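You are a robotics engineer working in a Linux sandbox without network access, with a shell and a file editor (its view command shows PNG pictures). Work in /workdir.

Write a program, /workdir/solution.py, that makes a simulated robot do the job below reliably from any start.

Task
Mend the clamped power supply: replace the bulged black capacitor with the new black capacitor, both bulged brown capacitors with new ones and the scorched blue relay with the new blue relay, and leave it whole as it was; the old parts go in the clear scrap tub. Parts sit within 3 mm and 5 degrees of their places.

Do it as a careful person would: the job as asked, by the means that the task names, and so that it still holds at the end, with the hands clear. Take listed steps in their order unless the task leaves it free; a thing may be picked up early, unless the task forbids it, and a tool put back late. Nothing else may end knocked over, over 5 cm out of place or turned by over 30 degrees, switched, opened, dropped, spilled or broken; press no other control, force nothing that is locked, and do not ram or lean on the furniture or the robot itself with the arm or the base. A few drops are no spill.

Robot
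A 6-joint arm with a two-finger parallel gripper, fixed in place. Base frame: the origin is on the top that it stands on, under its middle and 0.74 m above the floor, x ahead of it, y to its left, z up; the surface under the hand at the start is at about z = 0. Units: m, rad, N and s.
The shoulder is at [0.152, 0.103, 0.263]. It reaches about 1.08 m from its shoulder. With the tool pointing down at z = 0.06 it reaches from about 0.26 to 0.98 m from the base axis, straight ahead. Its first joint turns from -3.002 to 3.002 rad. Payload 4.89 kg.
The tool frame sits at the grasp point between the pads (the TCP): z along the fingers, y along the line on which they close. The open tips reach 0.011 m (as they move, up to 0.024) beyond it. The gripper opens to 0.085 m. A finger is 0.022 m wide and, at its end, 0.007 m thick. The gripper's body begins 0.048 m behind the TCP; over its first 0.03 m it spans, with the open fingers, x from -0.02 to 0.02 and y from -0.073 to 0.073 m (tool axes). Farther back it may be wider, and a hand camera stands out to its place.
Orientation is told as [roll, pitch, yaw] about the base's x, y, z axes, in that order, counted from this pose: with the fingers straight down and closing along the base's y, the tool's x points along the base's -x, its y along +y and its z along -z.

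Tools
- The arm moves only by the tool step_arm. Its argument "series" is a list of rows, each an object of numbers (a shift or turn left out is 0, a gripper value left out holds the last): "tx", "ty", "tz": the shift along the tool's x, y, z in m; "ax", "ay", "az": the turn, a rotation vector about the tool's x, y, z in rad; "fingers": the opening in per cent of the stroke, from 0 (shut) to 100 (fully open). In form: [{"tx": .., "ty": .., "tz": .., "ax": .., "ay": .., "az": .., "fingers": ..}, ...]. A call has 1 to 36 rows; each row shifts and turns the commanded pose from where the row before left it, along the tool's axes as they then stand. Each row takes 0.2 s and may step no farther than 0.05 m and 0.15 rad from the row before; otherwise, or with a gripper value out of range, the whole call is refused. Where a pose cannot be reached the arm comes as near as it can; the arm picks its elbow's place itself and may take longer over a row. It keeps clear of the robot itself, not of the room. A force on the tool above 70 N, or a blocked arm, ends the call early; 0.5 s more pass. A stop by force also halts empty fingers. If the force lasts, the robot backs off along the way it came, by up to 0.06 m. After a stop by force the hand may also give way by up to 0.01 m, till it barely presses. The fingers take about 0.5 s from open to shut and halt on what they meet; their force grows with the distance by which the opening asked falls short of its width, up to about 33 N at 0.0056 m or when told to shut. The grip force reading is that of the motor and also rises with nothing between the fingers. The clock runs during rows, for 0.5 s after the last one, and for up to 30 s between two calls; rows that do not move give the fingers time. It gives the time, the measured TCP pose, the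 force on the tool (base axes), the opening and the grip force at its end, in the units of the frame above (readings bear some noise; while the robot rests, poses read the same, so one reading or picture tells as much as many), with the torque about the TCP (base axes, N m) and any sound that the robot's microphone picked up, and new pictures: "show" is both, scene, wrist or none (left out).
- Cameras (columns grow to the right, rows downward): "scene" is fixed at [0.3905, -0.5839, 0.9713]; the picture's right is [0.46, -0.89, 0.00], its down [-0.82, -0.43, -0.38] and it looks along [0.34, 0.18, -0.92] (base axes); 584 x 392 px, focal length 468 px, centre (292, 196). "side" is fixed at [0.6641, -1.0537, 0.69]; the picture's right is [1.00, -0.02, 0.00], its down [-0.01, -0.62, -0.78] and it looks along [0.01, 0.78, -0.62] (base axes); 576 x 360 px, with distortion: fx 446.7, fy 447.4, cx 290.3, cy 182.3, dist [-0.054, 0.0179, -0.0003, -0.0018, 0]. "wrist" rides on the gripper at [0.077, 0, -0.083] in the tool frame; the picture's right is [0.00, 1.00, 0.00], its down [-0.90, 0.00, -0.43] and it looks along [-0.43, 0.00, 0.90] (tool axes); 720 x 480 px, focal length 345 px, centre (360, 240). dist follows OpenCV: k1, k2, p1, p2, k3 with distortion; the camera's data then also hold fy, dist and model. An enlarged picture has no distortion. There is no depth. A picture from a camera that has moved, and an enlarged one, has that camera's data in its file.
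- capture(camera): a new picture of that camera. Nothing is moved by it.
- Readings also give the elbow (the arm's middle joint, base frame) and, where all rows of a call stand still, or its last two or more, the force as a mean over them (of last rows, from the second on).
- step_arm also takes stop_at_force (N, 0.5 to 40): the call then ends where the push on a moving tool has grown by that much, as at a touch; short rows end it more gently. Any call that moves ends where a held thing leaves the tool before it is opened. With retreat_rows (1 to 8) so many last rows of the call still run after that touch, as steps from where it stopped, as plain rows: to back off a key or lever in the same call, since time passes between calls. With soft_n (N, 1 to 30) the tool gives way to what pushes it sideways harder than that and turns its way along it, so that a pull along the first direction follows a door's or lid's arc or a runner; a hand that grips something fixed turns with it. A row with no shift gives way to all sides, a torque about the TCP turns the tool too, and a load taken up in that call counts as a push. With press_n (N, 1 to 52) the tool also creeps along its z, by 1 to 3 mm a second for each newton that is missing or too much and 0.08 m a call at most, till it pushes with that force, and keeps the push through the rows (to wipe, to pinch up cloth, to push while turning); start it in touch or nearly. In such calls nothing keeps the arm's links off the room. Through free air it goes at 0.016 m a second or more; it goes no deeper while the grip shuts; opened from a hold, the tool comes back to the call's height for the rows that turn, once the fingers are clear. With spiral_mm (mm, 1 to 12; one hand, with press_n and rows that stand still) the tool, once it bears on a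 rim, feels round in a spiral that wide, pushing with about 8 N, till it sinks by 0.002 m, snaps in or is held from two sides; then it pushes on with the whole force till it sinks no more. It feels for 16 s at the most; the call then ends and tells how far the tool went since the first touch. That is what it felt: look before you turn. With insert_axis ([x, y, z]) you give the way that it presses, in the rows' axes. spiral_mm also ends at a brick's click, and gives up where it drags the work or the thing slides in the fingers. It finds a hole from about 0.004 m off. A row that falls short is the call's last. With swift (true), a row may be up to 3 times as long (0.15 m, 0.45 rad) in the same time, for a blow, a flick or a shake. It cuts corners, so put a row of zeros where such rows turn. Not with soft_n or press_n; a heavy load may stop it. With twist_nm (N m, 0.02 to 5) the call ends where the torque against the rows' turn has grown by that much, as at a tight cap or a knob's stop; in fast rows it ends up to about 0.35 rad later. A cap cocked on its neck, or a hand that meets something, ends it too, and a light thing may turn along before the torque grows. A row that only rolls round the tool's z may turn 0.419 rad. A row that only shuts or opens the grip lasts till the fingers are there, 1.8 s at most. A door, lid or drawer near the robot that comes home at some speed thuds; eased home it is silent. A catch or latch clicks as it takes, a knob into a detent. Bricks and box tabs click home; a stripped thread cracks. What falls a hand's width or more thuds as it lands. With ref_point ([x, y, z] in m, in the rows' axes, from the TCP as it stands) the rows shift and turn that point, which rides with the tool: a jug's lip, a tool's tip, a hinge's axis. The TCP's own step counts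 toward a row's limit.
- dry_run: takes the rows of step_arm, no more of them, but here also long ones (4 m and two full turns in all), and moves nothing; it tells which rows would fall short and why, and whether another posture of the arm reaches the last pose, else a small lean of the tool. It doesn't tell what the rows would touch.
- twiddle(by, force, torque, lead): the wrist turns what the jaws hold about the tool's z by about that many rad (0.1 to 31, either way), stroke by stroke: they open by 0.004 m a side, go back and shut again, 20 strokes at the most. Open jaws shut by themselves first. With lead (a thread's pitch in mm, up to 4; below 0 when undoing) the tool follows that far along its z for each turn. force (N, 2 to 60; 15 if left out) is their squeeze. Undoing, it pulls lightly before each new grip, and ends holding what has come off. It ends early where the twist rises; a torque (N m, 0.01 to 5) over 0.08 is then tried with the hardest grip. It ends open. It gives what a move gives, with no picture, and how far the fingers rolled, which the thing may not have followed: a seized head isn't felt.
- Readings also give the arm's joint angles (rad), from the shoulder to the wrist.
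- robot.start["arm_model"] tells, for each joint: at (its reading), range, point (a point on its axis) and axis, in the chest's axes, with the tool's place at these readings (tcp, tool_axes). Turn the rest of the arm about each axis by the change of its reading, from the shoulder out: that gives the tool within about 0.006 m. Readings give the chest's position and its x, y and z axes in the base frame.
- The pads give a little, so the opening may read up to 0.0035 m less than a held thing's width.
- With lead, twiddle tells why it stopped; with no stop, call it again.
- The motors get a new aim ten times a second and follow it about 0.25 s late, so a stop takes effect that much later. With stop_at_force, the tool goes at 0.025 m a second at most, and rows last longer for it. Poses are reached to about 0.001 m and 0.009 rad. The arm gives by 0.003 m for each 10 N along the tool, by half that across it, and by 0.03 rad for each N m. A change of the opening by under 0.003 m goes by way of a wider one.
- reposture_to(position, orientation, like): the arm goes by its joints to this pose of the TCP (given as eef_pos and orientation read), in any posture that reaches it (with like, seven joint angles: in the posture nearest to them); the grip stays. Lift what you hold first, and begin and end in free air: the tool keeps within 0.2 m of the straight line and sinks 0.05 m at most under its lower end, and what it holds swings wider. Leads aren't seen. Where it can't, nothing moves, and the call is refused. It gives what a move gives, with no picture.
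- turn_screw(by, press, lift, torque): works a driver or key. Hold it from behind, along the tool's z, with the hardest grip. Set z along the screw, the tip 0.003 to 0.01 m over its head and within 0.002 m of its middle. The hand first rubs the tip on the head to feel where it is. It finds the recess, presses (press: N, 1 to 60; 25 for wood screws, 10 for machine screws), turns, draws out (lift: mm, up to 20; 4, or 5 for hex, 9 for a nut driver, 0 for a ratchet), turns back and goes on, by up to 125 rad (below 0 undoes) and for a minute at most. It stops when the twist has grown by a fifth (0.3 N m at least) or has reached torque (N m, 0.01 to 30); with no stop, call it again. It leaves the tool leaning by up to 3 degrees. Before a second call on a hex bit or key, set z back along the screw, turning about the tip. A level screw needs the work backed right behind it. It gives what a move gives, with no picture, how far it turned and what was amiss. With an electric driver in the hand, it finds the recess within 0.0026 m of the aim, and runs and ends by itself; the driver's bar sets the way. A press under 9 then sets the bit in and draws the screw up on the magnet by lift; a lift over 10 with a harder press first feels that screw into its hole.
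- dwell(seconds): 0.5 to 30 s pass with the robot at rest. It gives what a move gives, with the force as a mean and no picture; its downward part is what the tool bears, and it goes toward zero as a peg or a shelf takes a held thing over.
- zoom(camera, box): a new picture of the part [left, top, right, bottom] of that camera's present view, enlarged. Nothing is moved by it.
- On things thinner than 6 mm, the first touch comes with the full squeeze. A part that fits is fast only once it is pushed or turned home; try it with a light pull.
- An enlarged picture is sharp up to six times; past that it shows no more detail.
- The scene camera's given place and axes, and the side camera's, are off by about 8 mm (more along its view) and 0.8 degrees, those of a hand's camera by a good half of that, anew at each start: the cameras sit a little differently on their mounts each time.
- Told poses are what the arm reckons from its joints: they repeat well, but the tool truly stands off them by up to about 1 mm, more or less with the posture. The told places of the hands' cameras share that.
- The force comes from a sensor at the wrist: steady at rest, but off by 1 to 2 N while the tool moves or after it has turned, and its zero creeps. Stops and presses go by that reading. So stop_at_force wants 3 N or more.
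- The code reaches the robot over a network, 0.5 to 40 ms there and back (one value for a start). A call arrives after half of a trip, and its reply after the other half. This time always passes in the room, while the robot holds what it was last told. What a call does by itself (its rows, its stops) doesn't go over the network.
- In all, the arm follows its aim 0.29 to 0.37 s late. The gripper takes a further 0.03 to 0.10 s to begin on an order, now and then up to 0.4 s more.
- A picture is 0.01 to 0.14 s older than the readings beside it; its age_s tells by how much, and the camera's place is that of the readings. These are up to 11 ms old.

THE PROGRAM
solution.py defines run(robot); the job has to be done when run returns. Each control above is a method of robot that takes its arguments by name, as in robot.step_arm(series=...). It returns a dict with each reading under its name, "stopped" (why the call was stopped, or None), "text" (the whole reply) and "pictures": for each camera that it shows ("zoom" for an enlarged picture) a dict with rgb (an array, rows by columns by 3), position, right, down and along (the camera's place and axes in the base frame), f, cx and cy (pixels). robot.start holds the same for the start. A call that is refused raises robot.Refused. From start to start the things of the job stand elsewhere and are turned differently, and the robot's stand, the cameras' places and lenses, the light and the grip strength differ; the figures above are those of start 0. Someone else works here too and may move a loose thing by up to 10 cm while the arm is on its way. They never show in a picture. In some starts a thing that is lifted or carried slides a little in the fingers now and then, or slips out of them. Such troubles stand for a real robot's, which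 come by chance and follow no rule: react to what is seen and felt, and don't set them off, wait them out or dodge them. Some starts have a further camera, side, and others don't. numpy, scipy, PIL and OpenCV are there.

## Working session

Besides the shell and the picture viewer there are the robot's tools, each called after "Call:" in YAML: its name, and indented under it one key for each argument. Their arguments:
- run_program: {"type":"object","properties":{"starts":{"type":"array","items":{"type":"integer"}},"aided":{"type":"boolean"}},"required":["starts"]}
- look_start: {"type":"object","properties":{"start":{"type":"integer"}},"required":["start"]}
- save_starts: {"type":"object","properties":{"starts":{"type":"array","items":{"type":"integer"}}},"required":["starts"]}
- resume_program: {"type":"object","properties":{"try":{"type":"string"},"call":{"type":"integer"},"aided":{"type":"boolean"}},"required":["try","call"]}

Start 0 reads:
time_s: 0.0
eef_pos: [0.5342, -0.2453, 0.3525]
orientation: [-0.002, 0.0, 0.0]
wrist_force: [0.0, 0.0, 0.0]
ft_torque: [0.0, 0.0, 0.0]
gripper_width: 0.0851
grasp_force: 0.1
joint angles: [-0.731, 0.084, 0.0, 1.724, 1.808, 1.571, -0.731]
elbow: [0.091, -0.019, 0.687]
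chest position: [0.0001, -0.0001, 0.263]
chest axes: [[1.0, 0.0004, 0.0], [-0.0004, 1.0, 0.0], [0.0, 0.0, 1.0]]
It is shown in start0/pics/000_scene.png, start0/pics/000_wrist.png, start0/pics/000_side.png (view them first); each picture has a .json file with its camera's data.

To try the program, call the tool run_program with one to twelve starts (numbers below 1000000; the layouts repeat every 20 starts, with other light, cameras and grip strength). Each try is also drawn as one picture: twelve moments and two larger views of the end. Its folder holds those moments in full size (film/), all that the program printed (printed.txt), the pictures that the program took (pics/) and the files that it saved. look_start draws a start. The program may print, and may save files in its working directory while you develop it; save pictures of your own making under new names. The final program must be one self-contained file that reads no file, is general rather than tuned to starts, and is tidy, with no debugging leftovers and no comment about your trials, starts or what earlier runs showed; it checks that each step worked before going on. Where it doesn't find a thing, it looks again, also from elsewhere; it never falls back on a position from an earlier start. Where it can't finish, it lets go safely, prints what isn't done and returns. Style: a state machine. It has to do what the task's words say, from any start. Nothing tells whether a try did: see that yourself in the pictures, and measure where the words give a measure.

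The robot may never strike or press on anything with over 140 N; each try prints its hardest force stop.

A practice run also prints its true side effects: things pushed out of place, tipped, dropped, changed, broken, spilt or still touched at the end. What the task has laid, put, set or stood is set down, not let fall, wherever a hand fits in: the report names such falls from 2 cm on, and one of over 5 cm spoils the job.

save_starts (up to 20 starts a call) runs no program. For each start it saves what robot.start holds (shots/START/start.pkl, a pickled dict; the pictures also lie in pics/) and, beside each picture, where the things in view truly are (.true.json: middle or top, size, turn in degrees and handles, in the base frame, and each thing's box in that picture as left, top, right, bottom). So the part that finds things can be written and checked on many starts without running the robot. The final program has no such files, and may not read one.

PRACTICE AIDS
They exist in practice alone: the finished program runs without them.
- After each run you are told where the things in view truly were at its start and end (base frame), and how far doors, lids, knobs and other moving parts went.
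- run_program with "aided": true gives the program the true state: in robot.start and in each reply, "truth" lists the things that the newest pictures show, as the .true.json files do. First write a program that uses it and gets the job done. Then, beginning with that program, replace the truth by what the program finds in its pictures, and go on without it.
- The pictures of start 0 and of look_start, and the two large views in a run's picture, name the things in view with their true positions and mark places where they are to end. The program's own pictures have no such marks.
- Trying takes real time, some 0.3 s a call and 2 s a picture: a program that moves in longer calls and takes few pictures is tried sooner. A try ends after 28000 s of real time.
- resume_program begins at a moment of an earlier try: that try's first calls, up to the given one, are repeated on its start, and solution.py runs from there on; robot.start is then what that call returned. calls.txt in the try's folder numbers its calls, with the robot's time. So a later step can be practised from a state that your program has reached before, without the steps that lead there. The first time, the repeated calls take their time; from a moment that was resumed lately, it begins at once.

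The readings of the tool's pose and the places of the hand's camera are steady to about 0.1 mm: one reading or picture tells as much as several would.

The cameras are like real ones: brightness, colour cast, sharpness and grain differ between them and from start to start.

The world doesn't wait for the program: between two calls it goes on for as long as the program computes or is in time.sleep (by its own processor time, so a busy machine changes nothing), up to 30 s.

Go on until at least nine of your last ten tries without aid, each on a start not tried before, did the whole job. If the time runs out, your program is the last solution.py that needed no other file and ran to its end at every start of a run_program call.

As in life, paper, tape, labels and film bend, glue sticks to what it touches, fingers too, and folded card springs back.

```bash
cd /workdir; ls -laR . | head -50; cat start0/pics/*.json; nproc; free -g; python3 -c "import sys, numpy, scipy, cv2, PIL; print(sys.version, numpy.__version__, scipy.__version__, cv2.__version__, PIL.__version__)"
```

```text
.:
total 16
drwxr-xr-x  4 agent agent 4096 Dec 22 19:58 .
drwxr-xr-x 22 root  root  4096 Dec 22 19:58 ..
drwxr-xr-x  2 agent agent 4096 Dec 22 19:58 pics
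drwxr-xr-x  3 agent agent 4096 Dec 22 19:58 start0

./pics:
total 8
drwxr-xr-x 2 agent agent 4096 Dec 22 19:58 .
drwxr-xr-x 4 agent agent 4096 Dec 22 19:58 ..

./start0:
total 12
drwxr-xr-x 3 agent agent 4096 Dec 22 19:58 .
drwxr-xr-x 4 agent agent 4096 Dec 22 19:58 ..
drwxr-xr-x 2 agent agent 4096 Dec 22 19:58 pics

./start0/pics:
total 1276
drwxr-xr-x 2 agent agent   4096 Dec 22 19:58 .
drwxr-xr-x 3 agent agent   4096 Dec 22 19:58 ..
-rw-r--r-- 1 agent agent    196 Jan  1  1970 000_scene.json
-rw-r--r-- 1 agent agent 420739 Jan  1  1970 000_scene.png
-rw-r--r-- 1 agent agent    276 Jan  1  1970 000_side.json
-rw-r--r-- 1 agent agent 355995 Jan  1  1970 000_side.png
-rw-r--r-- 1 agent agent    197 Jan  1  1970 000_wrist.json
-rw-r--r-- 1 agent agent 503920 Jan  1  1970 000_wrist.png
{"position": [0.3905, -0.5839, 0.9713], "right": [0.4609, -0.8874, 0.0], "down": [-0.82, -0.4259, -0.3824], "along": [0.3394, 0.1763, -0.924], "f": 468.4, "cx": 292.0, "cy": 196.0, "age_s": 0.047}{"position": [0.6641, -1.0537, 0.69], "right": [0.9999, -0.0169, 0.0], "down": [-0.0105, -0.6199, -0.7846], "along": [0.0133, 0.7845, -0.6199], "f": 446.7, "cx": 290.3, "cy": 182.3, "fy": 447.4, "dist": [-0.054, 0.0179, -0.0003, -0.0018, 0], "model": "radial", "age_s": 0.025}{"position": [0.458, -0.2451, 0.4355], "right": [0.0013, 1.0, -0.0018], "down": [0.9026, -0.0005, 0.4306], "along": [0.4306, -0.0023, -0.9026], "f": 345.3, "cx": 360.0, "cy": 240.0, "age_s": 0.023}2
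               total        used        free      shared  buff/cache   available
Mem:               3           0           3           0           0           3
Swap:              0           0           0
3.13.15 (main, Aug  5 2026, 12:25:43) [GCC 15.3.0] 2.3.5 1.16.1 4.12.0 12.3.0
```

View /workdir/start0/pics/000_scene.png

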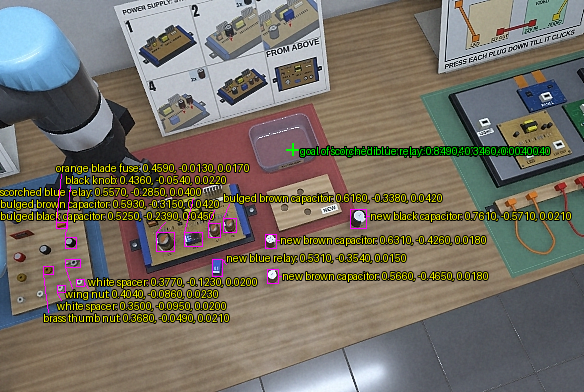

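View /workdir/start0/pics/000_wrist.png

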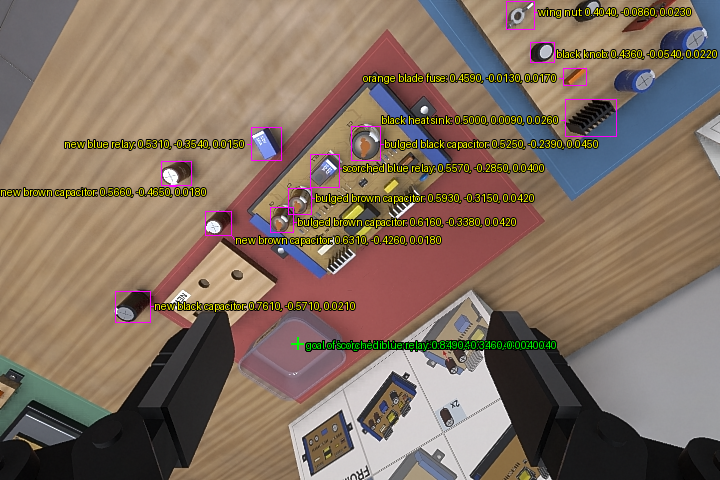

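View /workdir/start0/pics/000_side.png

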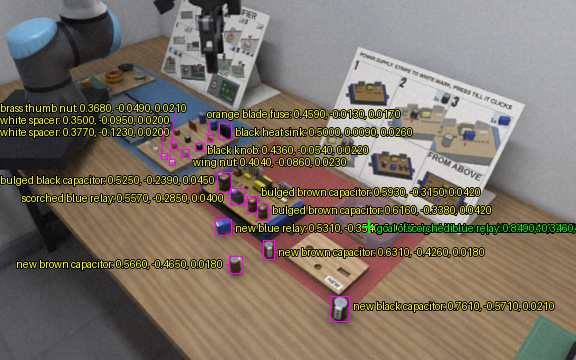

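Call:
save_starts:
  starts: [0,1,2,3,4,5,6,7,8,9,10,11,12,13,14,15,16,17,18,19]

```text
shots/0: start.pkl, pics/000_scene.true.json, pics/000_wrist.true.json, pics/000_side.true.json
shots/1: start.pkl, pics/000_scene.true.json, pics/000_wrist.true.json, pics/000_side.true.json
shots/2: start.pkl, pics/000_scene.true.json, pics/000_wrist.true.json, pics/000_side.true.json
shots/3: start.pkl, pics/000_scene.true.json, pics/000_wrist.true.json, pics/000_side.true.json
shots/4: start.pkl, pics/000_scene.true.json, pics/000_wrist.true.json, pics/000_side.true.json
shots/5: start.pkl, pics/000_scene.true.json, pics/000_wrist.true.json, pics/000_side.true.json
shots/6: start.pkl, pics/000_scene.true.json, pics/000_wrist.true.json, pics/000_side.true.json
shots/7: start.pkl, pics/000_scene.true.json, pics/000_wrist.true.json, pics/000_side.true.json
shots/8: start.pkl, pics/000_scene.true.json, pics/000_wrist.true.json, pics/000_side.true.json
shots/9: start.pkl, pics/000_scene.true.json, pics/000_wrist.true.json, pics/000_side.true.json
shots/10: start.pkl, pics/000_scene.true.json, pics/000_wrist.true.json, pics/000_side.true.json
shots/11: start.pkl, pics/000_scene.true.json, pics/000_wrist.true.json, pics/000_side.true.json
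shots/12: start.pkl, pics/000_scene.true.json, pics/000_wrist.true.json, pics/000_side.true.json
shots/13: start.pkl, pics/000_scene.true.json, pics/000_wrist.true.json, pics/000_side.true.json
shots/14: start.pkl, pics/000_scene.true.json, pics/000_wrist.true.json, pics/000_side.true.json
shots/15: start.pkl, pics/000_scene.true.json, pics/000_wrist.true.json, pics/000_side.true.json
shots/16: start.pkl, pics/000_scene.true.json, pics/000_wrist.true.json, pics/000_side.true.json
shots/17: start.pkl, pics/000_scene.true.json, pics/000_wrist.true.json, pics/000_side.true.json
shots/18: start.pkl, pics/000_scene.true.json, pics/000_wrist.true.json, pics/000_side.true.json
shots/19: start.pkl, pics/000_scene.true.json, pics/000_wrist.true.json, pics/000_side.true.json
```

```bash
cd /workdir; ls -la shots/0 shots/0/pics; cat shots/0/pics/000_wrist.true.json; echo; python3 -c "
import pickle
d=pickle.load(open('shots/0/start.pkl','rb'))
for k,v in d.items():
    if k=='pictures':
        for c,p in v.items():
            print(c,{a:(b if a!='rgb' else b.shape) for a,b in p.items()})
    else: print(k,repr(v))
"
```

```text
shots/0:
total 2308
drwxr-xr-x  3 agent agent    4096 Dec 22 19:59 .
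drwxr-xr-x 22 agent agent    4096 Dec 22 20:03 ..
drwxr-xr-x  2 agent agent    4096 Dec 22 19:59 pics
-rw-r--r--  1 agent agent 2348853 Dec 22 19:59 start.pkl

shots/0/pics:
total 1268
drwxr-xr-x 2 agent agent   4096 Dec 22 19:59 .
drwxr-xr-x 3 agent agent   4096 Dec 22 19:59 ..
-rw-r--r-- 1 agent agent    196 Jan  1  1970 000_scene.json
-rw-r--r-- 1 agent agent 412048 Jan  1  1970 000_scene.png
-rw-r--r-- 1 agent agent   2737 Jan  1  1970 000_scene.true.json
-rw-r--r-- 1 agent agent    276 Jan  1  1970 000_side.json
-rw-r--r-- 1 agent agent 347665 Jan  1  1970 000_side.png
-rw-r--r-- 1 agent agent   2778 Jan  1  1970 000_side.true.json
-rw-r--r-- 1 agent agent    197 Jan  1  1970 000_wrist.json
-rw-r--r-- 1 agent agent 500783 Jan  1  1970 000_wrist.png
-rw-r--r-- 1 agent agent   2683 Jan  1  1970 000_wrist.true.json
{"time_s": 0.0, "things": [{"name": "new black capacitor", "centre": [0.761, -0.571, 0.021], "size": [0.03, 0.03, 0.041], "yaw": 67.0, "tilt": 0, "foot_top_z": [0.0, 0.041], "box": [115, 291, 150, 322]}, {"name": "new brown capacitor", "centre": [0.566, -0.465, 0.018], "size": [0.022, 0.022, 0.036], "yaw": -167.0, "tilt": 0, "foot_top_z": [0.0, 0.036], "box": [161, 161, 191, 185]}, {"name": "new brown capacitor", "centre": [0.631, -0.426, 0.018], "size": [0.022, 0.022, 0.036], "yaw": 104.0, "tilt": 0, "foot_top_z": [0.0, 0.036], "box": [205, 211, 231, 235]}, {"name": "new blue relay", "centre": [0.531, -0.354, 0.015], "size": [0.03, 0.016, 0.029], "yaw": 25.0, "tilt": 0, "foot_top_z": [0.0, 0.029], "box": [251, 127, 281, 160]}, {"name": "bulged black capacitor", "centre": [0.525, -0.239, 0.045], "size": [0.03, 0.03, 0.041], "yaw": -45.0, "tilt": 0, "foot_top_z": [0.024, 0.065], "box": [351, 126, 380, 160]}, {"name": "bulged brown capacitor", "centre": [0.593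, -0.315, 0.042], "size": [0.022, 0.022, 0.036], "yaw": -45.0, "tilt": 0, "foot_top_z": [0.024, 0.06], "box": [288, 188, 311, 214]}, {"name": "bulged brown capacitor", "centre": [0.616, -0.338, 0.042], "size": [0.022, 0.022, 0.036], "yaw": -45.0, "tilt": 0, "foot_top_z": [0.024, 0.06], "box": [270, 207, 293, 232]}, {"name": "scorched blue relay", "centre": [0.557, -0.285, 0.04], "size": [0.03, 0.016, 0.029], "yaw": -45.0, "tilt": 0, "foot_top_z": [0.025, 0.054], "box": [310, 154, 339, 187]}, {"name": "tub", "top": [0.849, -0.346, 0.004], "size": [0.126, 0.096], "yaw": -45.0}, {"name": "white spacer", "centre": [0.377, -0.123, 0.02], "size": [0.012, 0.012, 0.012], "yaw": -45.0, "tilt": 0, "foot_top_z": [0.014, 0.026]}, {"name": "wing nut", "centre": [0.404, -0.086, 0.023], "size": [0.032, 0.014, 0.017], "yaw": -45.0, "tilt": 0, "foot_top_z": [0.014, 0.031], "box": [506, 1, 534, 29]}, {"name": "black knob", "centre": [0.436, -0.054, 0.022], "size": [0.018, 0.018, 0.016], "yaw": -45.0, "tilt": 0, "foot_top_z": [0.014, 0.03], "box": [530, 42, 554, 62]}, {"name": "white spacer", "centre": [0.35, -0.095, 0.02], "size": [0.012, 0.012, 0.012], "yaw": -45.0, "tilt": 0, "foot_top_z": [0.014, 0.026]}, {"name": "orange blade fuse", "centre": [0.459, -0.013, 0.017], "size": [0.019, 0.005, 0.018], "yaw": -45.0, "tilt": 0, "foot_top_z": [0.008, 0.026], "box": [563, 68, 586, 85]}, {"name": "black heat sink", "centre": [0.5, 0.009, 0.026], "size": [0.036, 0.014, 0.036], "yaw": -45.0, "tilt": 0, "foot_top_z": [0.009, 0.044], "box": [565, 99, 616, 136]}, {"name": "brass thumb nut", "centre": [0.368, -0.049, 0.021], "size": [0.016, 0.016, 0.013], "yaw": -45.0, "tilt": 0, "foot_top_z": [0.014, 0.027]}]}
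stopped None
text 'time_s: 0.0\neef_pos: [0.5342, -0.2453, 0.3525]\norientation: [-0.002, 0.0, 0.0]\nwrist_force: [0.0, 0.0, 0.0]\nft_torque: [0.0, 0.0, 0.0]\ngripper_width: 0.0851\ngrasp_force: 0.1\njoint angles: [-0.731, 0.084, 0.0, 1.724, 1.808, 1.571, -0.731]\nelbow: [0.091, -0.019, 0.687]\nchest position: [0.0001, -0.0001, 0.263]\nchest axes: [[1.0, 0.0004, 0.0], [-0.0004, 1.0, 0.0], [0.0, 0.0, 1.0]]'
time_s 0.0
eef_pos [0.5342, -0.2453, 0.3525]
orientation [-0.002, 0.0, 0.0]
wrist_force [0.0, 0.0, 0.0]
ft_torque [0.0, 0.0, 0.0]
gripper_width 0.0851
grasp_force 0.1
joint angles [-0.731, 0.084, 0.0, 1.724, 1.808, 1.571, -0.731]
elbow [0.091, -0.019, 0.687]
chest position [0.0001, -0.0001, 0.263]
chest axes [[1.0, 0.0004, 0.0], [-0.0004, 1.0, 0.0], [0.0, 0.0, 1.0]]
scene {'position': array([ 0.3905, -0.5839,  0.9713]), 'right': array([ 0.4609, -0.8874,  0.    ]), 'down': array([-0.82  , -0.4259, -0.3824]), 'along': array([ 0.3394,  0.1763, -0.924 ]), 'f': 468.4, 'cx': 292.0, 'cy': 196.0, 'age_s': 0.047, 'rgb': (392, 584, 3)}
wrist {'position': array([ 0.458 , -0.2451,  0.4355]), 'right': array([ 0.0013,  1.    , -0.0018]), 'down': array([ 9.026e-01, -5.000e-04,  4.306e-01]), 'along': array([ 0.4306, -0.0023, -0.9026]), 'f': 345.3, 'cx': 360.0, 'cy': 240.0, 'age_s': 0.023, 'rgb': (480, 720, 3)}
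side {'position': array([ 0.6641, -1.0537,  0.69  ]), 'right': array([ 0.9999, -0.0169,  0.    ]), 'down': array([-0.0105, -0.6199, -0.7846]), 'along': array([ 0.0133,  0.7845, -0.6199]), 'f': 446.7, 'cx': 290.3, 'cy': 182.3, 'fy': 447.4, 'dist': array([-0.054 ,  0.0179, -0.0003, -0.0018,  0.    ]), 'model': 'radial', 'age_s': 0.025, 'rgb': (360, 576, 3)}
arm_model {'at': [-0.73147, 0.08378, 0.0, 1.72369, 1.80816, 1.57149, -0.73182], 'range': [[-2.96706, 2.96706], [-1.65806, 1.95477], [0.0, 0.0], [0.03491, 2.86234], [-1.15192, 4.76475], [-2.96706, 2.96706], [-3.05433, 3.05433]], 'point': [[0.06, 0.0, 0.0], [0.1522, 0.1027, 0.0], [0.1522, 0.1027, 0.0], [0.0911, -0.0185, 0.4235], [0.3747, -0.2731, 0.3317], [0.4596, -0.1786, 0.3317], [0.534, -0.2455, 0.2317]], 'axis': [[0.0, 0.0, 1.0], [0.668, 0.7442, 0.0], [0.0, 0.0, 0.0], [0.668, 0.7442, 0.0], [-0.668, -0.7442, 0.0], [-0.7442, 0.668, -0.0007], [0.0, -0.001, -1.0]], 'slides': [False, False, False, False, False, False, False], 'tcp': [0.534, -0.2456, 0.0897], 'tool_axes': [[-1.0, -0.0004, 0.0], [-0.0004, 1.0, -0.001], [0.0, -0.001, -1.0]]}
```

```bash
cd /workdir; cat > ov.py <<'E'
import pickle, json, numpy as np, cv2, glob
for s in range(20):
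    d=pickle.load(open(f'shots/{s}/start.pkl','rb'))
    print('START',s,d['eef_pos'],d['orientation'],list(d['pictures']), 'scene',d['pictures']['scene']['position'], d['pictures']['wrist']['f'], d['chest position'])
    seen={}
    for c in d['pictures']:
        for t in json.load(open(f'shots/{s}/pics/000_{c}.true.json'))['things']:
            seen[(t['name'],tuple(t.get('centre',t.get('top'))))]=t
    for (n,c),t in sorted(seen.items()):
        if any(w in n for w in ['capac','relay','tub']): print('   ',n,c,t['size'],t['yaw'],t.get('tilt'),t.get('foot_top_z'))
for c in ['wrist','scene']:
    for k in range(4):
        ims=[cv2.imread(f'shots/{s}/pics/000_{c}.png') for s in range(k*6,min(20,k*6+6))]
        while len(ims)<6: ims.append(ims[0]*0)
        ims=[cv2.resize(i,(720,480)) for i in ims]
        cv2.imwrite(f'pics/m_{c}_{k}.png',np.vstack([np.hstack(ims[0:2]),np.hstack(ims[2:4]),np.hstack(ims[4:6])]))
E
python3 ov.py
```

```text
START 0 [0.5342, -0.2453, 0.3525] [-0.002, 0.0, 0.0] ['scene', 'wrist', 'side'] scene [ 0.3905 -0.5839  0.9713] 345.3 [0.0001, -0.0001, 0.263]
    bulged black capacitor (0.525, -0.239, 0.045) [0.03, 0.03, 0.041] -45.0 0 [0.024, 0.065]
    bulged brown capacitor (0.593, -0.315, 0.042) [0.022, 0.022, 0.036] -45.0 0 [0.024, 0.06]
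    bulged brown capacitor (0.616, -0.338, 0.042) [0.022, 0.022, 0.036] -45.0 0 [0.024, 0.06]
    new black capacitor (0.761, -0.571, 0.021) [0.03, 0.03, 0.041] 67.0 0 [0.0, 0.041]
    new blue relay (0.531, -0.354, 0.015) [0.03, 0.016, 0.029] 25.0 0 [0.0, 0.029]
    new brown capacitor (0.566, -0.465, 0.018) [0.022, 0.022, 0.036] -167.0 0 [0.0, 0.036]
    new brown capacitor (0.631, -0.426, 0.018) [0.022, 0.022, 0.036] 104.0 0 [0.0, 0.036]
    scorched blue relay (0.557, -0.285, 0.04) [0.03, 0.016, 0.029] -45.0 0 [0.025, 0.054]
    tub (0.849, -0.346, 0.004) [0.126, 0.096] -45.0 None None
START 1 [0.6089, -0.1566, 0.2677] [0.0, 0.0, 0.0] ['scene', 'wrist', 'side'] scene [ 0.505  -0.5228  1.0048] 345.3 [-0.0, -0.0, 0.2629]
    blue filter capacitor (0.463, 0.046, 0.026) [0.022, 0.022, 0.036] -45.0 0 [0.008, 0.044]
    bulged black capacitor (0.525, -0.239, 0.045) [0.03, 0.03, 0.041] -45.0 0 [0.024, 0.065]
    bulged brown capacitor (0.593, -0.315, 0.042) [0.022, 0.022, 0.036] -45.0 0 [0.024, 0.06]
    bulged brown capacitor (0.616, -0.338, 0.042) [0.022, 0.022, 0.036] -45.0 0 [0.024, 0.06]
    new black capacitor (0.593, -0.508, 0.021) [0.03, 0.03, 0.041] -147.0 0 [0.0, 0.041]
    new blue relay (0.613, -0.437, 0.015) [0.03, 0.016, 0.029] -54.0 0 [0.0, 0.029]
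    new brown capacitor (0.755, -0.564, 0.018) [0.022, 0.022, 0.036] -44.0 0 [0.0, 0.036]
    new brown capacitor (0.789, -0.404, 0.018) [0.022, 0.022, 0.036] -40.0 0 [0.0, 0.036]
    scorched blue relay (0.557, -0.285, 0.04) [0.03, 0.016, 0.029] -45.0 0 [0.025, 0.054]
    tub (0.849, -0.346, 0.004) [0.126, 0.096] -45.0 None None
START 2 [0.5266, -0.0347, 0.3464] [0.0, 0.0, 0.004] ['scene', 'wrist', 'side'] scene [ 0.3481 -0.3727  1.006 ] 345.3 [0.0001, -0.0, 0.2631]
    blue filter capacitor (0.428, 0.081, 0.026) [0.022, 0.022, 0.036] -45.0 0 [0.008, 0.044]
    bulged black capacitor (0.489, -0.203, 0.045) [0.03, 0.03, 0.041] -45.0 0 [0.024, 0.065]
    bulged brown capacitor (0.557, -0.28, 0.042) [0.022, 0.022, 0.036] -45.0 0 [0.024, 0.06]
    bulged brown capacitor (0.581, -0.303, 0.042) [0.022, 0.022, 0.036] -45.0 0 [0.024, 0.06]
    new black capacitor (0.474, -0.306, 0.021) [0.03, 0.03, 0.041] 154.0 0 [0.0, 0.041]
    new blue relay (0.587, -0.478, 0.015) [0.03, 0.016, 0.029] 7.0 0 [0.0, 0.029]
    new brown capacitor (0.664, -0.482, 0.018) [0.022, 0.022, 0.036] -152.0 0 [0.0, 0.036]
    new brown capacitor (0.743, -0.546, 0.018) [0.022, 0.022, 0.036] -148.0 0 [0.0, 0.036]
    scorched blue relay (0.521, -0.249, 0.04) [0.03, 0.016, 0.029] -45.0 0 [0.025, 0.054]
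    tub (0.813, -0.311, 0.004) [0.126, 0.096] -45.0 None None
START 3 [0.3926, -0.371, 0.318] [-0.002, 0.0, 0.002] ['scene', 'wrist', 'side'] scene [ 0.5769 -0.5267  0.9953] 345.3 [0.0001, -0.0002, 0.263]
    bulged black capacitor (0.419, -0.133, 0.045) [0.03, 0.03, 0.041] -45.0 0 [0.024, 0.065]
    bulged brown capacitor (0.487, -0.209, 0.042) [0.022, 0.022, 0.036] -45.0 0 [0.024, 0.06]
    bulged brown capacitor (0.51, -0.232, 0.042) [0.022, 0.022, 0.036] -45.0 0 [0.024, 0.06]
    new black capacitor (0.388, -0.204, 0.015) [0.03, 0.03, 0.041] -80.0 90 [-0.003, 0.032]
    new blue relay (0.422, -0.279, 0.015) [0.03, 0.016, 0.029] -101.0 0 [0.0, 0.029]
    new brown capacitor (0.483, -0.376, 0.018) [0.022, 0.022, 0.036] 82.0 0 [0.0, 0.036]
    new brown capacitor (0.793, -0.358, 0.018) [0.022, 0.022, 0.036] 141.0 0 [0.0, 0.036]
    scorched blue relay (0.45, -0.179, 0.04) [0.03, 0.016, 0.029] -45.0 0 [0.025, 0.054]
    tub (0.743, -0.24, 0.004) [0.126, 0.096] -45.0 None None
START 4 [0.382, -0.3269, 0.3625] [0.0, 0.0, 0.0] ['scene', 'wrist', 'side'] scene [ 0.4717 -0.4677  0.9979] 345.3 [0.0001, 0.0001, 0.2628]
    bulged black capacitor (0.454, -0.168, 0.045) [0.03, 0.03, 0.041] -45.0 0 [0.024, 0.065]
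    bulged brown capacitor (0.522, -0.244, 0.042) [0.022, 0.022, 0.036] -45.0 0 [0.024, 0.06]
    bulged brown capacitor (0.545, -0.268, 0.042) [0.022, 0.022, 0.036] -45.0 0 [0.024, 0.06]
    new black capacitor (0.581, -0.333, 0.021) [0.03, 0.03, 0.041] -82.0 0 [0.0, 0.041]
    new blue relay (0.601, -0.446, 0.015) [0.03, 0.016, 0.029] -154.0 0 [0.0, 0.029]
    new brown capacitor (0.723, -0.472, 0.018) [0.022, 0.022, 0.036] -149.0 0 [0.0, 0.036]
    new brown capacitor (0.881, -0.368, 0.018) [0.022, 0.022, 0.036] 50.0 0 [0.0, 0.036]
    scorched blue relay (0.486, -0.214, 0.04) [0.03, 0.016, 0.029] -45.0 0 [0.025, 0.054]
    tub (0.778, -0.275, 0.004) [0.126, 0.096] -45.0 None None
START 5 [0.348, -0.4003, 0.3226] [-0.002, 0.0, 0.002] ['scene', 'wrist', 'side'] scene [ 0.4542 -0.5359  0.966 ] 345.3 [0.0001, -0.0002, 0.2629]
    bulged black capacitor (0.419, -0.133, 0.045) [0.03, 0.03, 0.041] -45.0 0 [0.024, 0.065]
    bulged brown capacitor (0.487, -0.209, 0.042) [0.022, 0.022, 0.036] -45.0 0 [0.024, 0.06]
    bulged brown capacitor (0.51, -0.232, 0.042) [0.022, 0.022, 0.036] -45.0 0 [0.024, 0.06]
    new black capacitor (0.393, -0.196, 0.021) [0.03, 0.03, 0.041] -99.0 0 [0.0, 0.041]
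    new blue relay (0.577, -0.397, 0.015) [0.03, 0.016, 0.029] 134.0 0 [0.0, 0.029]
    new brown capacitor (0.451, -0.286, 0.018) [0.022, 0.022, 0.036] 140.0 0 [0.0, 0.036]
    new brown capacitor (0.52, -0.317, 0.018) [0.022, 0.022, 0.036] -28.0 0 [0.0, 0.036]
    scorched blue relay (0.45, -0.179, 0.04) [0.03, 0.016, 0.029] -45.0 0 [0.025, 0.054]
    tub (0.743, -0.24, 0.004) [0.126, 0.096] -45.0 None None
START 6 [0.5115, 0.1592, 0.273] [0.0, -0.002, 0.0] ['scene', 'wrist', 'side'] scene [ 0.3554 -0.4076  1.012 ] 345.3 [0.0, 0.0001, 0.263]
    blue filter capacitor (0.356, 0.153, 0.026) [0.022, 0.022, 0.036] -45.0 0 [0.008, 0.044]
    blue filter capacitor (0.392, 0.117, 0.026) [0.022, 0.022, 0.036] -45.0 0 [0.008, 0.044]
    bulged black capacitor (0.454, -0.168, 0.045) [0.03, 0.03, 0.041] -45.0 0 [0.024, 0.065]
    bulged brown capacitor (0.522, -0.245, 0.042) [0.022, 0.022, 0.036] -45.0 0 [0.024, 0.06]
    bulged brown capacitor (0.545, -0.268, 0.042) [0.022, 0.022, 0.036] -45.0 0 [0.024, 0.06]
    new black capacitor (0.683, -0.142, 0.021) [0.03, 0.03, 0.041] -155.0 0 [0.0, 0.041]
    new blue relay (0.604, -0.502, 0.015) [0.03, 0.016, 0.029] -31.0 0 [0.0, 0.029]
    new brown capacitor (0.554, -0.378, 0.018) [0.022, 0.022, 0.036] 82.0 0 [0.0, 0.036]
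    new brown capacitor (0.747, -0.462, 0.011) [0.022, 0.022, 0.036] 60.0 90 [-0.002, 0.024]
    scorched blue relay (0.486, -0.214, 0.04) [0.03, 0.016, 0.029] -45.0 0 [0.025, 0.054]
    tub (0.778, -0.276, 0.004) [0.126, 0.096] -45.0 None None
START 7 [0.3699, -0.4038, 0.3288] [0.0, 0.001, 0.002] ['scene', 'wrist', 'side'] scene [ 0.5758 -0.2959  1.002 ] 345.3 [-0.0001, -0.0002, 0.263]
    bulged black capacitor (0.525, -0.239, 0.045) [0.03, 0.03, 0.041] -45.0 0 [0.024, 0.065]
    bulged brown capacitor (0.593, -0.315, 0.042) [0.022, 0.022, 0.036] -45.0 0 [0.024, 0.06]
    bulged brown capacitor (0.616, -0.338, 0.042) [0.022, 0.022, 0.036] -45.0 0 [0.024, 0.06]
    new black capacitor (0.709, -0.335, 0.015) [0.03, 0.03, 0.041] -78.0 90 [-0.006, 0.036]
    new blue relay (0.586, -0.406, 0.015) [0.03, 0.016, 0.029] -4.0 0 [0.0, 0.029]
    new brown capacitor (0.793, -0.196, 0.018) [0.022, 0.022, 0.036] 120.0 0 [0.0, 0.036]
    new brown capacitor (0.795, -0.554, 0.018) [0.022, 0.022, 0.036] 28.0 0 [0.0, 0.036]
    scorched blue relay (0.557, -0.285, 0.04) [0.03, 0.016, 0.029] -45.0 0 [0.025, 0.054]
    tub (0.849, -0.346, 0.004) [0.126, 0.096] -45.0 None None
START 8 [0.4084, -0.1853, 0.2794] [-0.004, 0.0, 0.004] ['scene', 'wrist', 'side'] scene [ 0.444  -0.6246  1.3162] 345.3 [0.0, -0.0, 0.2628]
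    bulged black capacitor (0.56, -0.274, 0.045) [0.03, 0.03, 0.041] -45.0 0 [0.024, 0.065]
    bulged brown capacitor (0.628, -0.35, 0.042) [0.022, 0.022, 0.036] -45.0 0 [0.024, 0.06]
    bulged brown capacitor (0.651, -0.374, 0.042) [0.022, 0.022, 0.036] -45.0 0 [0.024, 0.06]
    new black capacitor (0.446, -0.259, 0.021) [0.03, 0.03, 0.041] -21.0 0 [0.0, 0.041]
    new blue relay (0.557, -0.553, 0.015) [0.03, 0.016, 0.029] 102.0 0 [0.0, 0.029]
    new brown capacitor (0.765, -0.288, 0.018) [0.022, 0.022, 0.036] 77.0 0 [0.0, 0.036]
    new brown capacitor (0.904, -0.564, 0.018) [0.022, 0.022, 0.036] 114.0 0 [0.0, 0.036]
    scorched blue relay (0.592, -0.32, 0.04) [0.03, 0.016, 0.029] -45.0 0 [0.025, 0.054]
    tub (0.884, -0.381, 0.004) [0.126, 0.096] -45.0 None None
START 9 [0.4626, -0.196, 0.3675] [0.0, 0.002, 0.0] ['scene', 'wrist', 'side'] scene [ 0.4881 -0.4615  0.9905] 345.3 [0.0001, 0.0001, 0.263]
    bulged black capacitor (0.489, -0.203, 0.045) [0.03, 0.03, 0.041] -45.0 0 [0.024, 0.065]
    bulged brown capacitor (0.557, -0.28, 0.042) [0.022, 0.022, 0.036] -45.0 0 [0.024, 0.06]
    bulged brown capacitor (0.581, -0.303, 0.042) [0.022, 0.022, 0.036] -45.0 0 [0.024, 0.06]
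    new black capacitor (0.685, -0.537, 0.021) [0.03, 0.03, 0.041] -158.0 0 [0.0, 0.041]
    new blue relay (0.797, -0.48, 0.015) [0.03, 0.016, 0.029] 122.0 0 [0.0, 0.029]
    new brown capacitor (0.52, -0.364, 0.018) [0.022, 0.022, 0.036] 109.0 0 [0.0, 0.036]
    new brown capacitor (0.871, -0.486, 0.018) [0.022, 0.022, 0.036] 6.0 0 [0.0, 0.036]
    scorched blue relay (0.521, -0.249, 0.04) [0.03, 0.016, 0.029] -45.0 0 [0.025, 0.054]
    tub (0.813, -0.311, 0.004) [0.126, 0.096] -45.0 None None
START 10 [0.3653, -0.2381, 0.3419] [-0.003, -0.002, 0.004] ['scene', 'wrist', 'side'] scene [ 0.3276 -0.3325  0.9394] 345.3 [-0.0001, 0.0, 0.2631]
    bulged black capacitor (0.56, -0.274, 0.045) [0.03, 0.03, 0.041] -45.0 0 [0.024, 0.065]
    bulged brown capacitor (0.628, -0.35, 0.042) [0.022, 0.022, 0.036] -45.0 0 [0.024, 0.06]
    bulged brown capacitor (0.651, -0.374, 0.042) [0.022, 0.022, 0.036] -45.0 0 [0.024, 0.06]
    new black capacitor (0.712, -0.576, 0.021) [0.03, 0.03, 0.041] -33.0 0 [0.0, 0.041]
    new blue relay (0.617, -0.515, 0.015) [0.03, 0.016, 0.029] 146.0 0 [0.0, 0.029]
    new brown capacitor (0.698, -0.248, 0.011) [0.022, 0.022, 0.036] 16.0 90 [-0.002, 0.024]
    new brown capacitor (0.906, -0.58, 0.018) [0.022, 0.022, 0.036] 28.0 0 [0.0, 0.036]
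    scorched blue relay (0.592, -0.32, 0.04) [0.03, 0.016, 0.029] -45.0 0 [0.025, 0.054]
    tub (0.884, -0.381, 0.004) [0.126, 0.096] -45.0 None None
START 11 [0.5335, -0.2993, 0.3506] [0.0, 0.0, -0.002] ['scene', 'wrist', 'side'] scene [ 0.645  -0.6297  1.0027] 345.3 [-0.0001, 0.0, 0.263]
    bulged black capacitor (0.525, -0.239, 0.045) [0.03, 0.03, 0.041] -45.0 0 [0.024, 0.065]
    bulged brown capacitor (0.593, -0.315, 0.042) [0.022, 0.022, 0.036] -45.0 0 [0.024, 0.06]
    bulged brown capacitor (0.616, -0.339, 0.042) [0.022, 0.022, 0.036] -45.0 0 [0.024, 0.06]
    new black capacitor (0.795, -0.559, 0.021) [0.03, 0.03, 0.041] -94.0 0 [0.0, 0.041]
    new blue relay (0.898, -0.453, 0.015) [0.03, 0.016, 0.029] -36.0 0 [0.0, 0.029]
    new brown capacitor (0.628, -0.536, 0.018) [0.022, 0.022, 0.036] 66.0 0 [0.0, 0.036]
    new brown capacitor (0.641, -0.486, 0.018) [0.022, 0.022, 0.036] -17.0 0 [0.0, 0.036]
    scorched blue relay (0.556, -0.285, 0.04) [0.03, 0.016, 0.029] -45.0 0 [0.025, 0.054]
    tub (0.849, -0.346, 0.004) [0.126, 0.096] -45.0 None None
START 12 [0.194, -0.466, 0.2964] [0.0, 0.0, -0.002] ['scene', 'wrist', 'side'] scene [ 0.3241 -0.3789  1.0053] 345.3 [0.0002, -0.0001, 0.263]
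    bulged black capacitor (0.56, -0.274, 0.045) [0.03, 0.03, 0.041] -45.0 0 [0.024, 0.065]
    bulged brown capacitor (0.628, -0.351, 0.042) [0.022, 0.022, 0.036] -45.0 0 [0.024, 0.06]
    bulged brown capacitor (0.651, -0.374, 0.042) [0.022, 0.022, 0.036] -45.0 0 [0.024, 0.06]
    new black capacitor (0.706, -0.555, 0.021) [0.03, 0.03, 0.041] 35.0 0 [0.0, 0.041]
    new blue relay (0.758, -0.354, 0.015) [0.03, 0.016, 0.029] 178.0 0 [0.0, 0.029]
    new brown capacitor (0.554, -0.507, 0.018) [0.022, 0.022, 0.036] 22.0 0 [0.0, 0.036]
    new brown capacitor (0.642, -0.468, 0.018) [0.022, 0.022, 0.036] -92.0 0 [0.0, 0.036]
    scorched blue relay (0.592, -0.32, 0.04) [0.03, 0.016, 0.029] -45.0 0 [0.025, 0.054]
    tub (0.884, -0.382, 0.004) [0.126, 0.096] -45.0 None None
START 13 [0.4279, -0.1797, 0.3327] [-0.002, 0.0, 0.0] ['scene', 'wrist', 'side'] scene [ 1.0235 -0.0611  1.0595] 345.3 [0.0001, -0.0, 0.2631]
    bulged black capacitor (0.59, 0.202, 0.045) [0.03, 0.03, 0.041] 0.0 0 [0.024, 0.065]
    bulged brown capacitor (0.692, 0.196, 0.042) [0.022, 0.022, 0.036] 0.0 0 [0.024, 0.06]
    bulged brown capacitor (0.725, 0.196, 0.042) [0.022, 0.022, 0.036] 0.0 0 [0.024, 0.06]
    new black capacitor (1.085, 0.248, 0.021) [0.03, 0.03, 0.041] -97.0 0 [0.0, 0.041]
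    new blue relay (0.66, 0.386, 0.015) [0.03, 0.016, 0.029] -177.0 0 [0.0, 0.029]
    new brown capacitor (0.758, 0.09, 0.018) [0.022, 0.022, 0.036] 59.0 0 [0.0, 0.036]
    new brown capacitor (1.004, 0.216, 0.018) [0.022, 0.022, 0.036] -73.0 0 [0.0, 0.036]
    scorched blue relay (0.645, 0.192, 0.04) [0.03, 0.016, 0.029] 0.0 0 [0.025, 0.054]
    tub (0.895, 0.355, 0.004) [0.126, 0.096] 0.0 None None
START 14 [0.505, -0.0135, 0.2828] [0.0, 0.0, 0.002] ['scene', 'wrist', 'side'] scene [ 0.2704 -0.4773  0.9619] 345.3 [0.0001, -0.0, 0.2627]
    blue filter capacitor (0.428, 0.081, 0.026) [0.022, 0.022, 0.036] -45.0 0 [0.008, 0.044]
    bulged black capacitor (0.489, -0.203, 0.045) [0.03, 0.03, 0.041] -45.0 0 [0.024, 0.065]
    bulged brown capacitor (0.557, -0.28, 0.042) [0.022, 0.022, 0.036] -45.0 0 [0.024, 0.06]
    bulged brown capacitor (0.581, -0.303, 0.042) [0.022, 0.022, 0.036] -45.0 0 [0.024, 0.06]
    new black capacitor (0.727, -0.338, 0.015) [0.03, 0.03, 0.041] -50.0 90 [-0.003, 0.032]
    new blue relay (0.82, -0.496, 0.015) [0.03, 0.016, 0.029] 59.0 0 [0.0, 0.029]
    new brown capacitor (0.607, -0.498, 0.018) [0.022, 0.022, 0.036] -142.0 0 [0.0, 0.036]
    new brown capacitor (0.646, -0.355, 0.018) [0.022, 0.022, 0.036] -114.0 0 [0.0, 0.036]
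    scorched blue relay (0.521, -0.249, 0.04) [0.03, 0.016, 0.029] -45.0 0 [0.025, 0.054]
    tub (0.817, -0.308, 0.004) [0.126, 0.096] -47.0 None None
START 15 [0.3959, -0.4926, 0.3279] [0.0, 0.0, 0.001] ['scene', 'wrist', 'side'] scene [ 0.5472 -0.6071  0.9869] 345.3 [-0.0001, 0.0, 0.2632]
    bulged black capacitor (0.56, -0.274, 0.045) [0.03, 0.03, 0.041] -45.0 0 [0.024, 0.065]
    bulged brown capacitor (0.628, -0.35, 0.042) [0.022, 0.022, 0.036] -45.0 0 [0.024, 0.06]
    bulged brown capacitor (0.651, -0.374, 0.042) [0.022, 0.022, 0.036] -45.0 0 [0.024, 0.06]
    new black capacitor (0.492, -0.217, 0.015) [0.03, 0.03, 0.041] 55.0 90 [-0.003, 0.032]
    new blue relay (0.663, -0.49, 0.015) [0.03, 0.016, 0.029] -57.0 0 [0.0, 0.029]
    new brown capacitor (0.598, -0.467, 0.018) [0.022, 0.022, 0.036] 143.0 0 [0.0, 0.036]
    new brown capacitor (0.832, -0.589, 0.018) [0.022, 0.022, 0.036] 32.0 0 [0.0, 0.036]
    scorched blue relay (0.592, -0.32, 0.04) [0.03, 0.016, 0.029] -45.0 0 [0.025, 0.054]
    tub (0.884, -0.381, 0.004) [0.126, 0.096] -45.0 None None
START 16 [0.4798, -0.3887, 0.2662] [0.0, 0.0, 0.0] ['scene', 'wrist', 'side'] scene [ 0.8561 -0.3224  1.3428] 345.3 [0.0, 0.0001, 0.263]
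    bulged black capacitor (0.454, -0.168, 0.045) [0.03, 0.03, 0.041] -45.0 0 [0.024, 0.065]
    bulged brown capacitor (0.522, -0.244, 0.042) [0.022, 0.022, 0.036] -45.0 0 [0.024, 0.06]
    bulged brown capacitor (0.545, -0.268, 0.042) [0.022, 0.022, 0.036] -45.0 0 [0.024, 0.06]
    clear scrap tub (0.778, -0.275, 0.023) [0.14, 0.11, 0.045] -45.0 0 [0.0, 0.045]
    new black capacitor (0.509, -0.373, 0.021) [0.03, 0.03, 0.041] -175.0 0 [0.0, 0.041]
    new blue relay (0.859, -0.426, 0.015) [0.03, 0.016, 0.029] 104.0 0 [0.0, 0.029]
    new brown capacitor (0.447, -0.357, 0.018) [0.022, 0.022, 0.036] -134.0 0 [0.0, 0.036]
    new brown capacitor (0.606, -0.487, 0.018) [0.022, 0.022, 0.036] -160.0 0 [0.0, 0.036]
    scorched blue relay (0.486, -0.214, 0.04) [0.03, 0.016, 0.029] -45.0 0 [0.025, 0.054]
    tub (0.778, -0.275, 0.004) [0.126, 0.096] -45.0 None None
START 17 [0.6175, 0.1353, 0.3319] [0.0, 0.0, 0.0] ['scene', 'wrist', 'side'] scene [ 0.4196 -0.5436  1.0996] 345.3 [0.0, -0.0, 0.2631]
    blue filter capacitor (0.391, 0.118, 0.026) [0.022, 0.022, 0.036] -45.0 0 [0.008, 0.044]
    blue filter capacitor (0.428, 0.081, 0.026) [0.022, 0.022, 0.036] -45.0 0 [0.008, 0.044]
    bulged black capacitor (0.489, -0.203, 0.045) [0.03, 0.03, 0.041] -45.0 0 [0.024, 0.065]
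    bulged brown capacitor (0.557, -0.28, 0.042) [0.022, 0.022, 0.036] -45.0 0 [0.024, 0.06]
    bulged brown capacitor (0.581, -0.303, 0.042) [0.022, 0.022, 0.036] -45.0 0 [0.024, 0.06]
    new black capacitor (0.713, -0.208, 0.021) [0.03, 0.03, 0.041] -148.0 0 [0.0, 0.041]
    new blue relay (0.596, -0.424, 0.015) [0.03, 0.016, 0.029] 36.0 0 [0.0, 0.029]
    new brown capacitor (0.528, -0.422, 0.018) [0.022, 0.022, 0.036] 118.0 0 [0.0, 0.036]
    new brown capacitor (0.939, -0.472, 0.018) [0.022, 0.022, 0.036] 62.0 0 [0.0, 0.036]
    scorched blue relay (0.521, -0.249, 0.04) [0.03, 0.016, 0.029] -45.0 0 [0.025, 0.054]
    tub (0.813, -0.311, 0.004) [0.126, 0.096] -45.0 None None
START 18 [0.4537, -0.1269, 0.341] [0.003, 0.0, -0.002] ['scene', 'wrist', 'side'] scene [ 0.5717 -0.552   1.006 ] 345.3 [0.0001, 0.0001, 0.2629]
    bulged black capacitor (0.489, -0.203, 0.045) [0.03, 0.03, 0.041] -45.0 0 [0.024, 0.065]
    bulged brown capacitor (0.557, -0.28, 0.042) [0.022, 0.022, 0.036] -45.0 0 [0.024, 0.06]
    bulged brown capacitor (0.581, -0.303, 0.042) [0.022, 0.022, 0.036] -45.0 0 [0.024, 0.06]
    new black capacitor (0.447, -0.267, 0.015) [0.03, 0.03, 0.041] 145.0 90 [-0.003, 0.032]
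    new blue relay (0.626, -0.5, 0.015) [0.03, 0.016, 0.029] -11.0 0 [0.0, 0.029]
    new brown capacitor (0.528, -0.448, 0.018) [0.022, 0.022, 0.036] 19.0 0 [0.0, 0.036]
    new brown capacitor (0.767, -0.507, 0.018) [0.022, 0.022, 0.036] 52.0 0 [0.0, 0.036]
    scorched blue relay (0.521, -0.249, 0.04) [0.03, 0.016, 0.029] -45.0 0 [0.025, 0.054]
    tub (0.813, -0.311, 0.004) [0.126, 0.096] -45.0 None None
START 19 [0.1991, -0.5091, 0.2791] [-0.003, 0.002, 0.009] ['scene', 'wrist', 'side'] scene [ 0.4416 -0.68    0.9673] 345.3 [0.0001, -0.0001, 0.263]
    bulged black capacitor (0.454, -0.168, 0.045) [0.03, 0.03, 0.041] -45.0 0 [0.024, 0.065]
    bulged brown capacitor (0.522, -0.245, 0.042) [0.022, 0.022, 0.036] -45.0 0 [0.024, 0.06]
    bulged brown capacitor (0.545, -0.268, 0.042) [0.022, 0.022, 0.036] -45.0 0 [0.024, 0.06]
    new black capacitor (0.67, -0.51, 0.021) [0.03, 0.03, 0.041] -10.0 0 [0.0, 0.041]
    new blue relay (0.631, -0.474, 0.015) [0.03, 0.016, 0.029] 122.0 0 [0.0, 0.029]
    new brown capacitor (0.489, -0.37, 0.018) [0.022, 0.022, 0.036] 87.0 0 [0.0, 0.036]
    new brown capacitor (0.558, -0.35, 0.018) [0.022, 0.022, 0.036] 46.0 0 [0.0, 0.036]
    scorched blue relay (0.486, -0.214, 0.04) [0.03, 0.016, 0.029] -45.0 0 [0.025, 0.054]
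    tub (0.778, -0.276, 0.004) [0.126, 0.096] -45.0 None None
```

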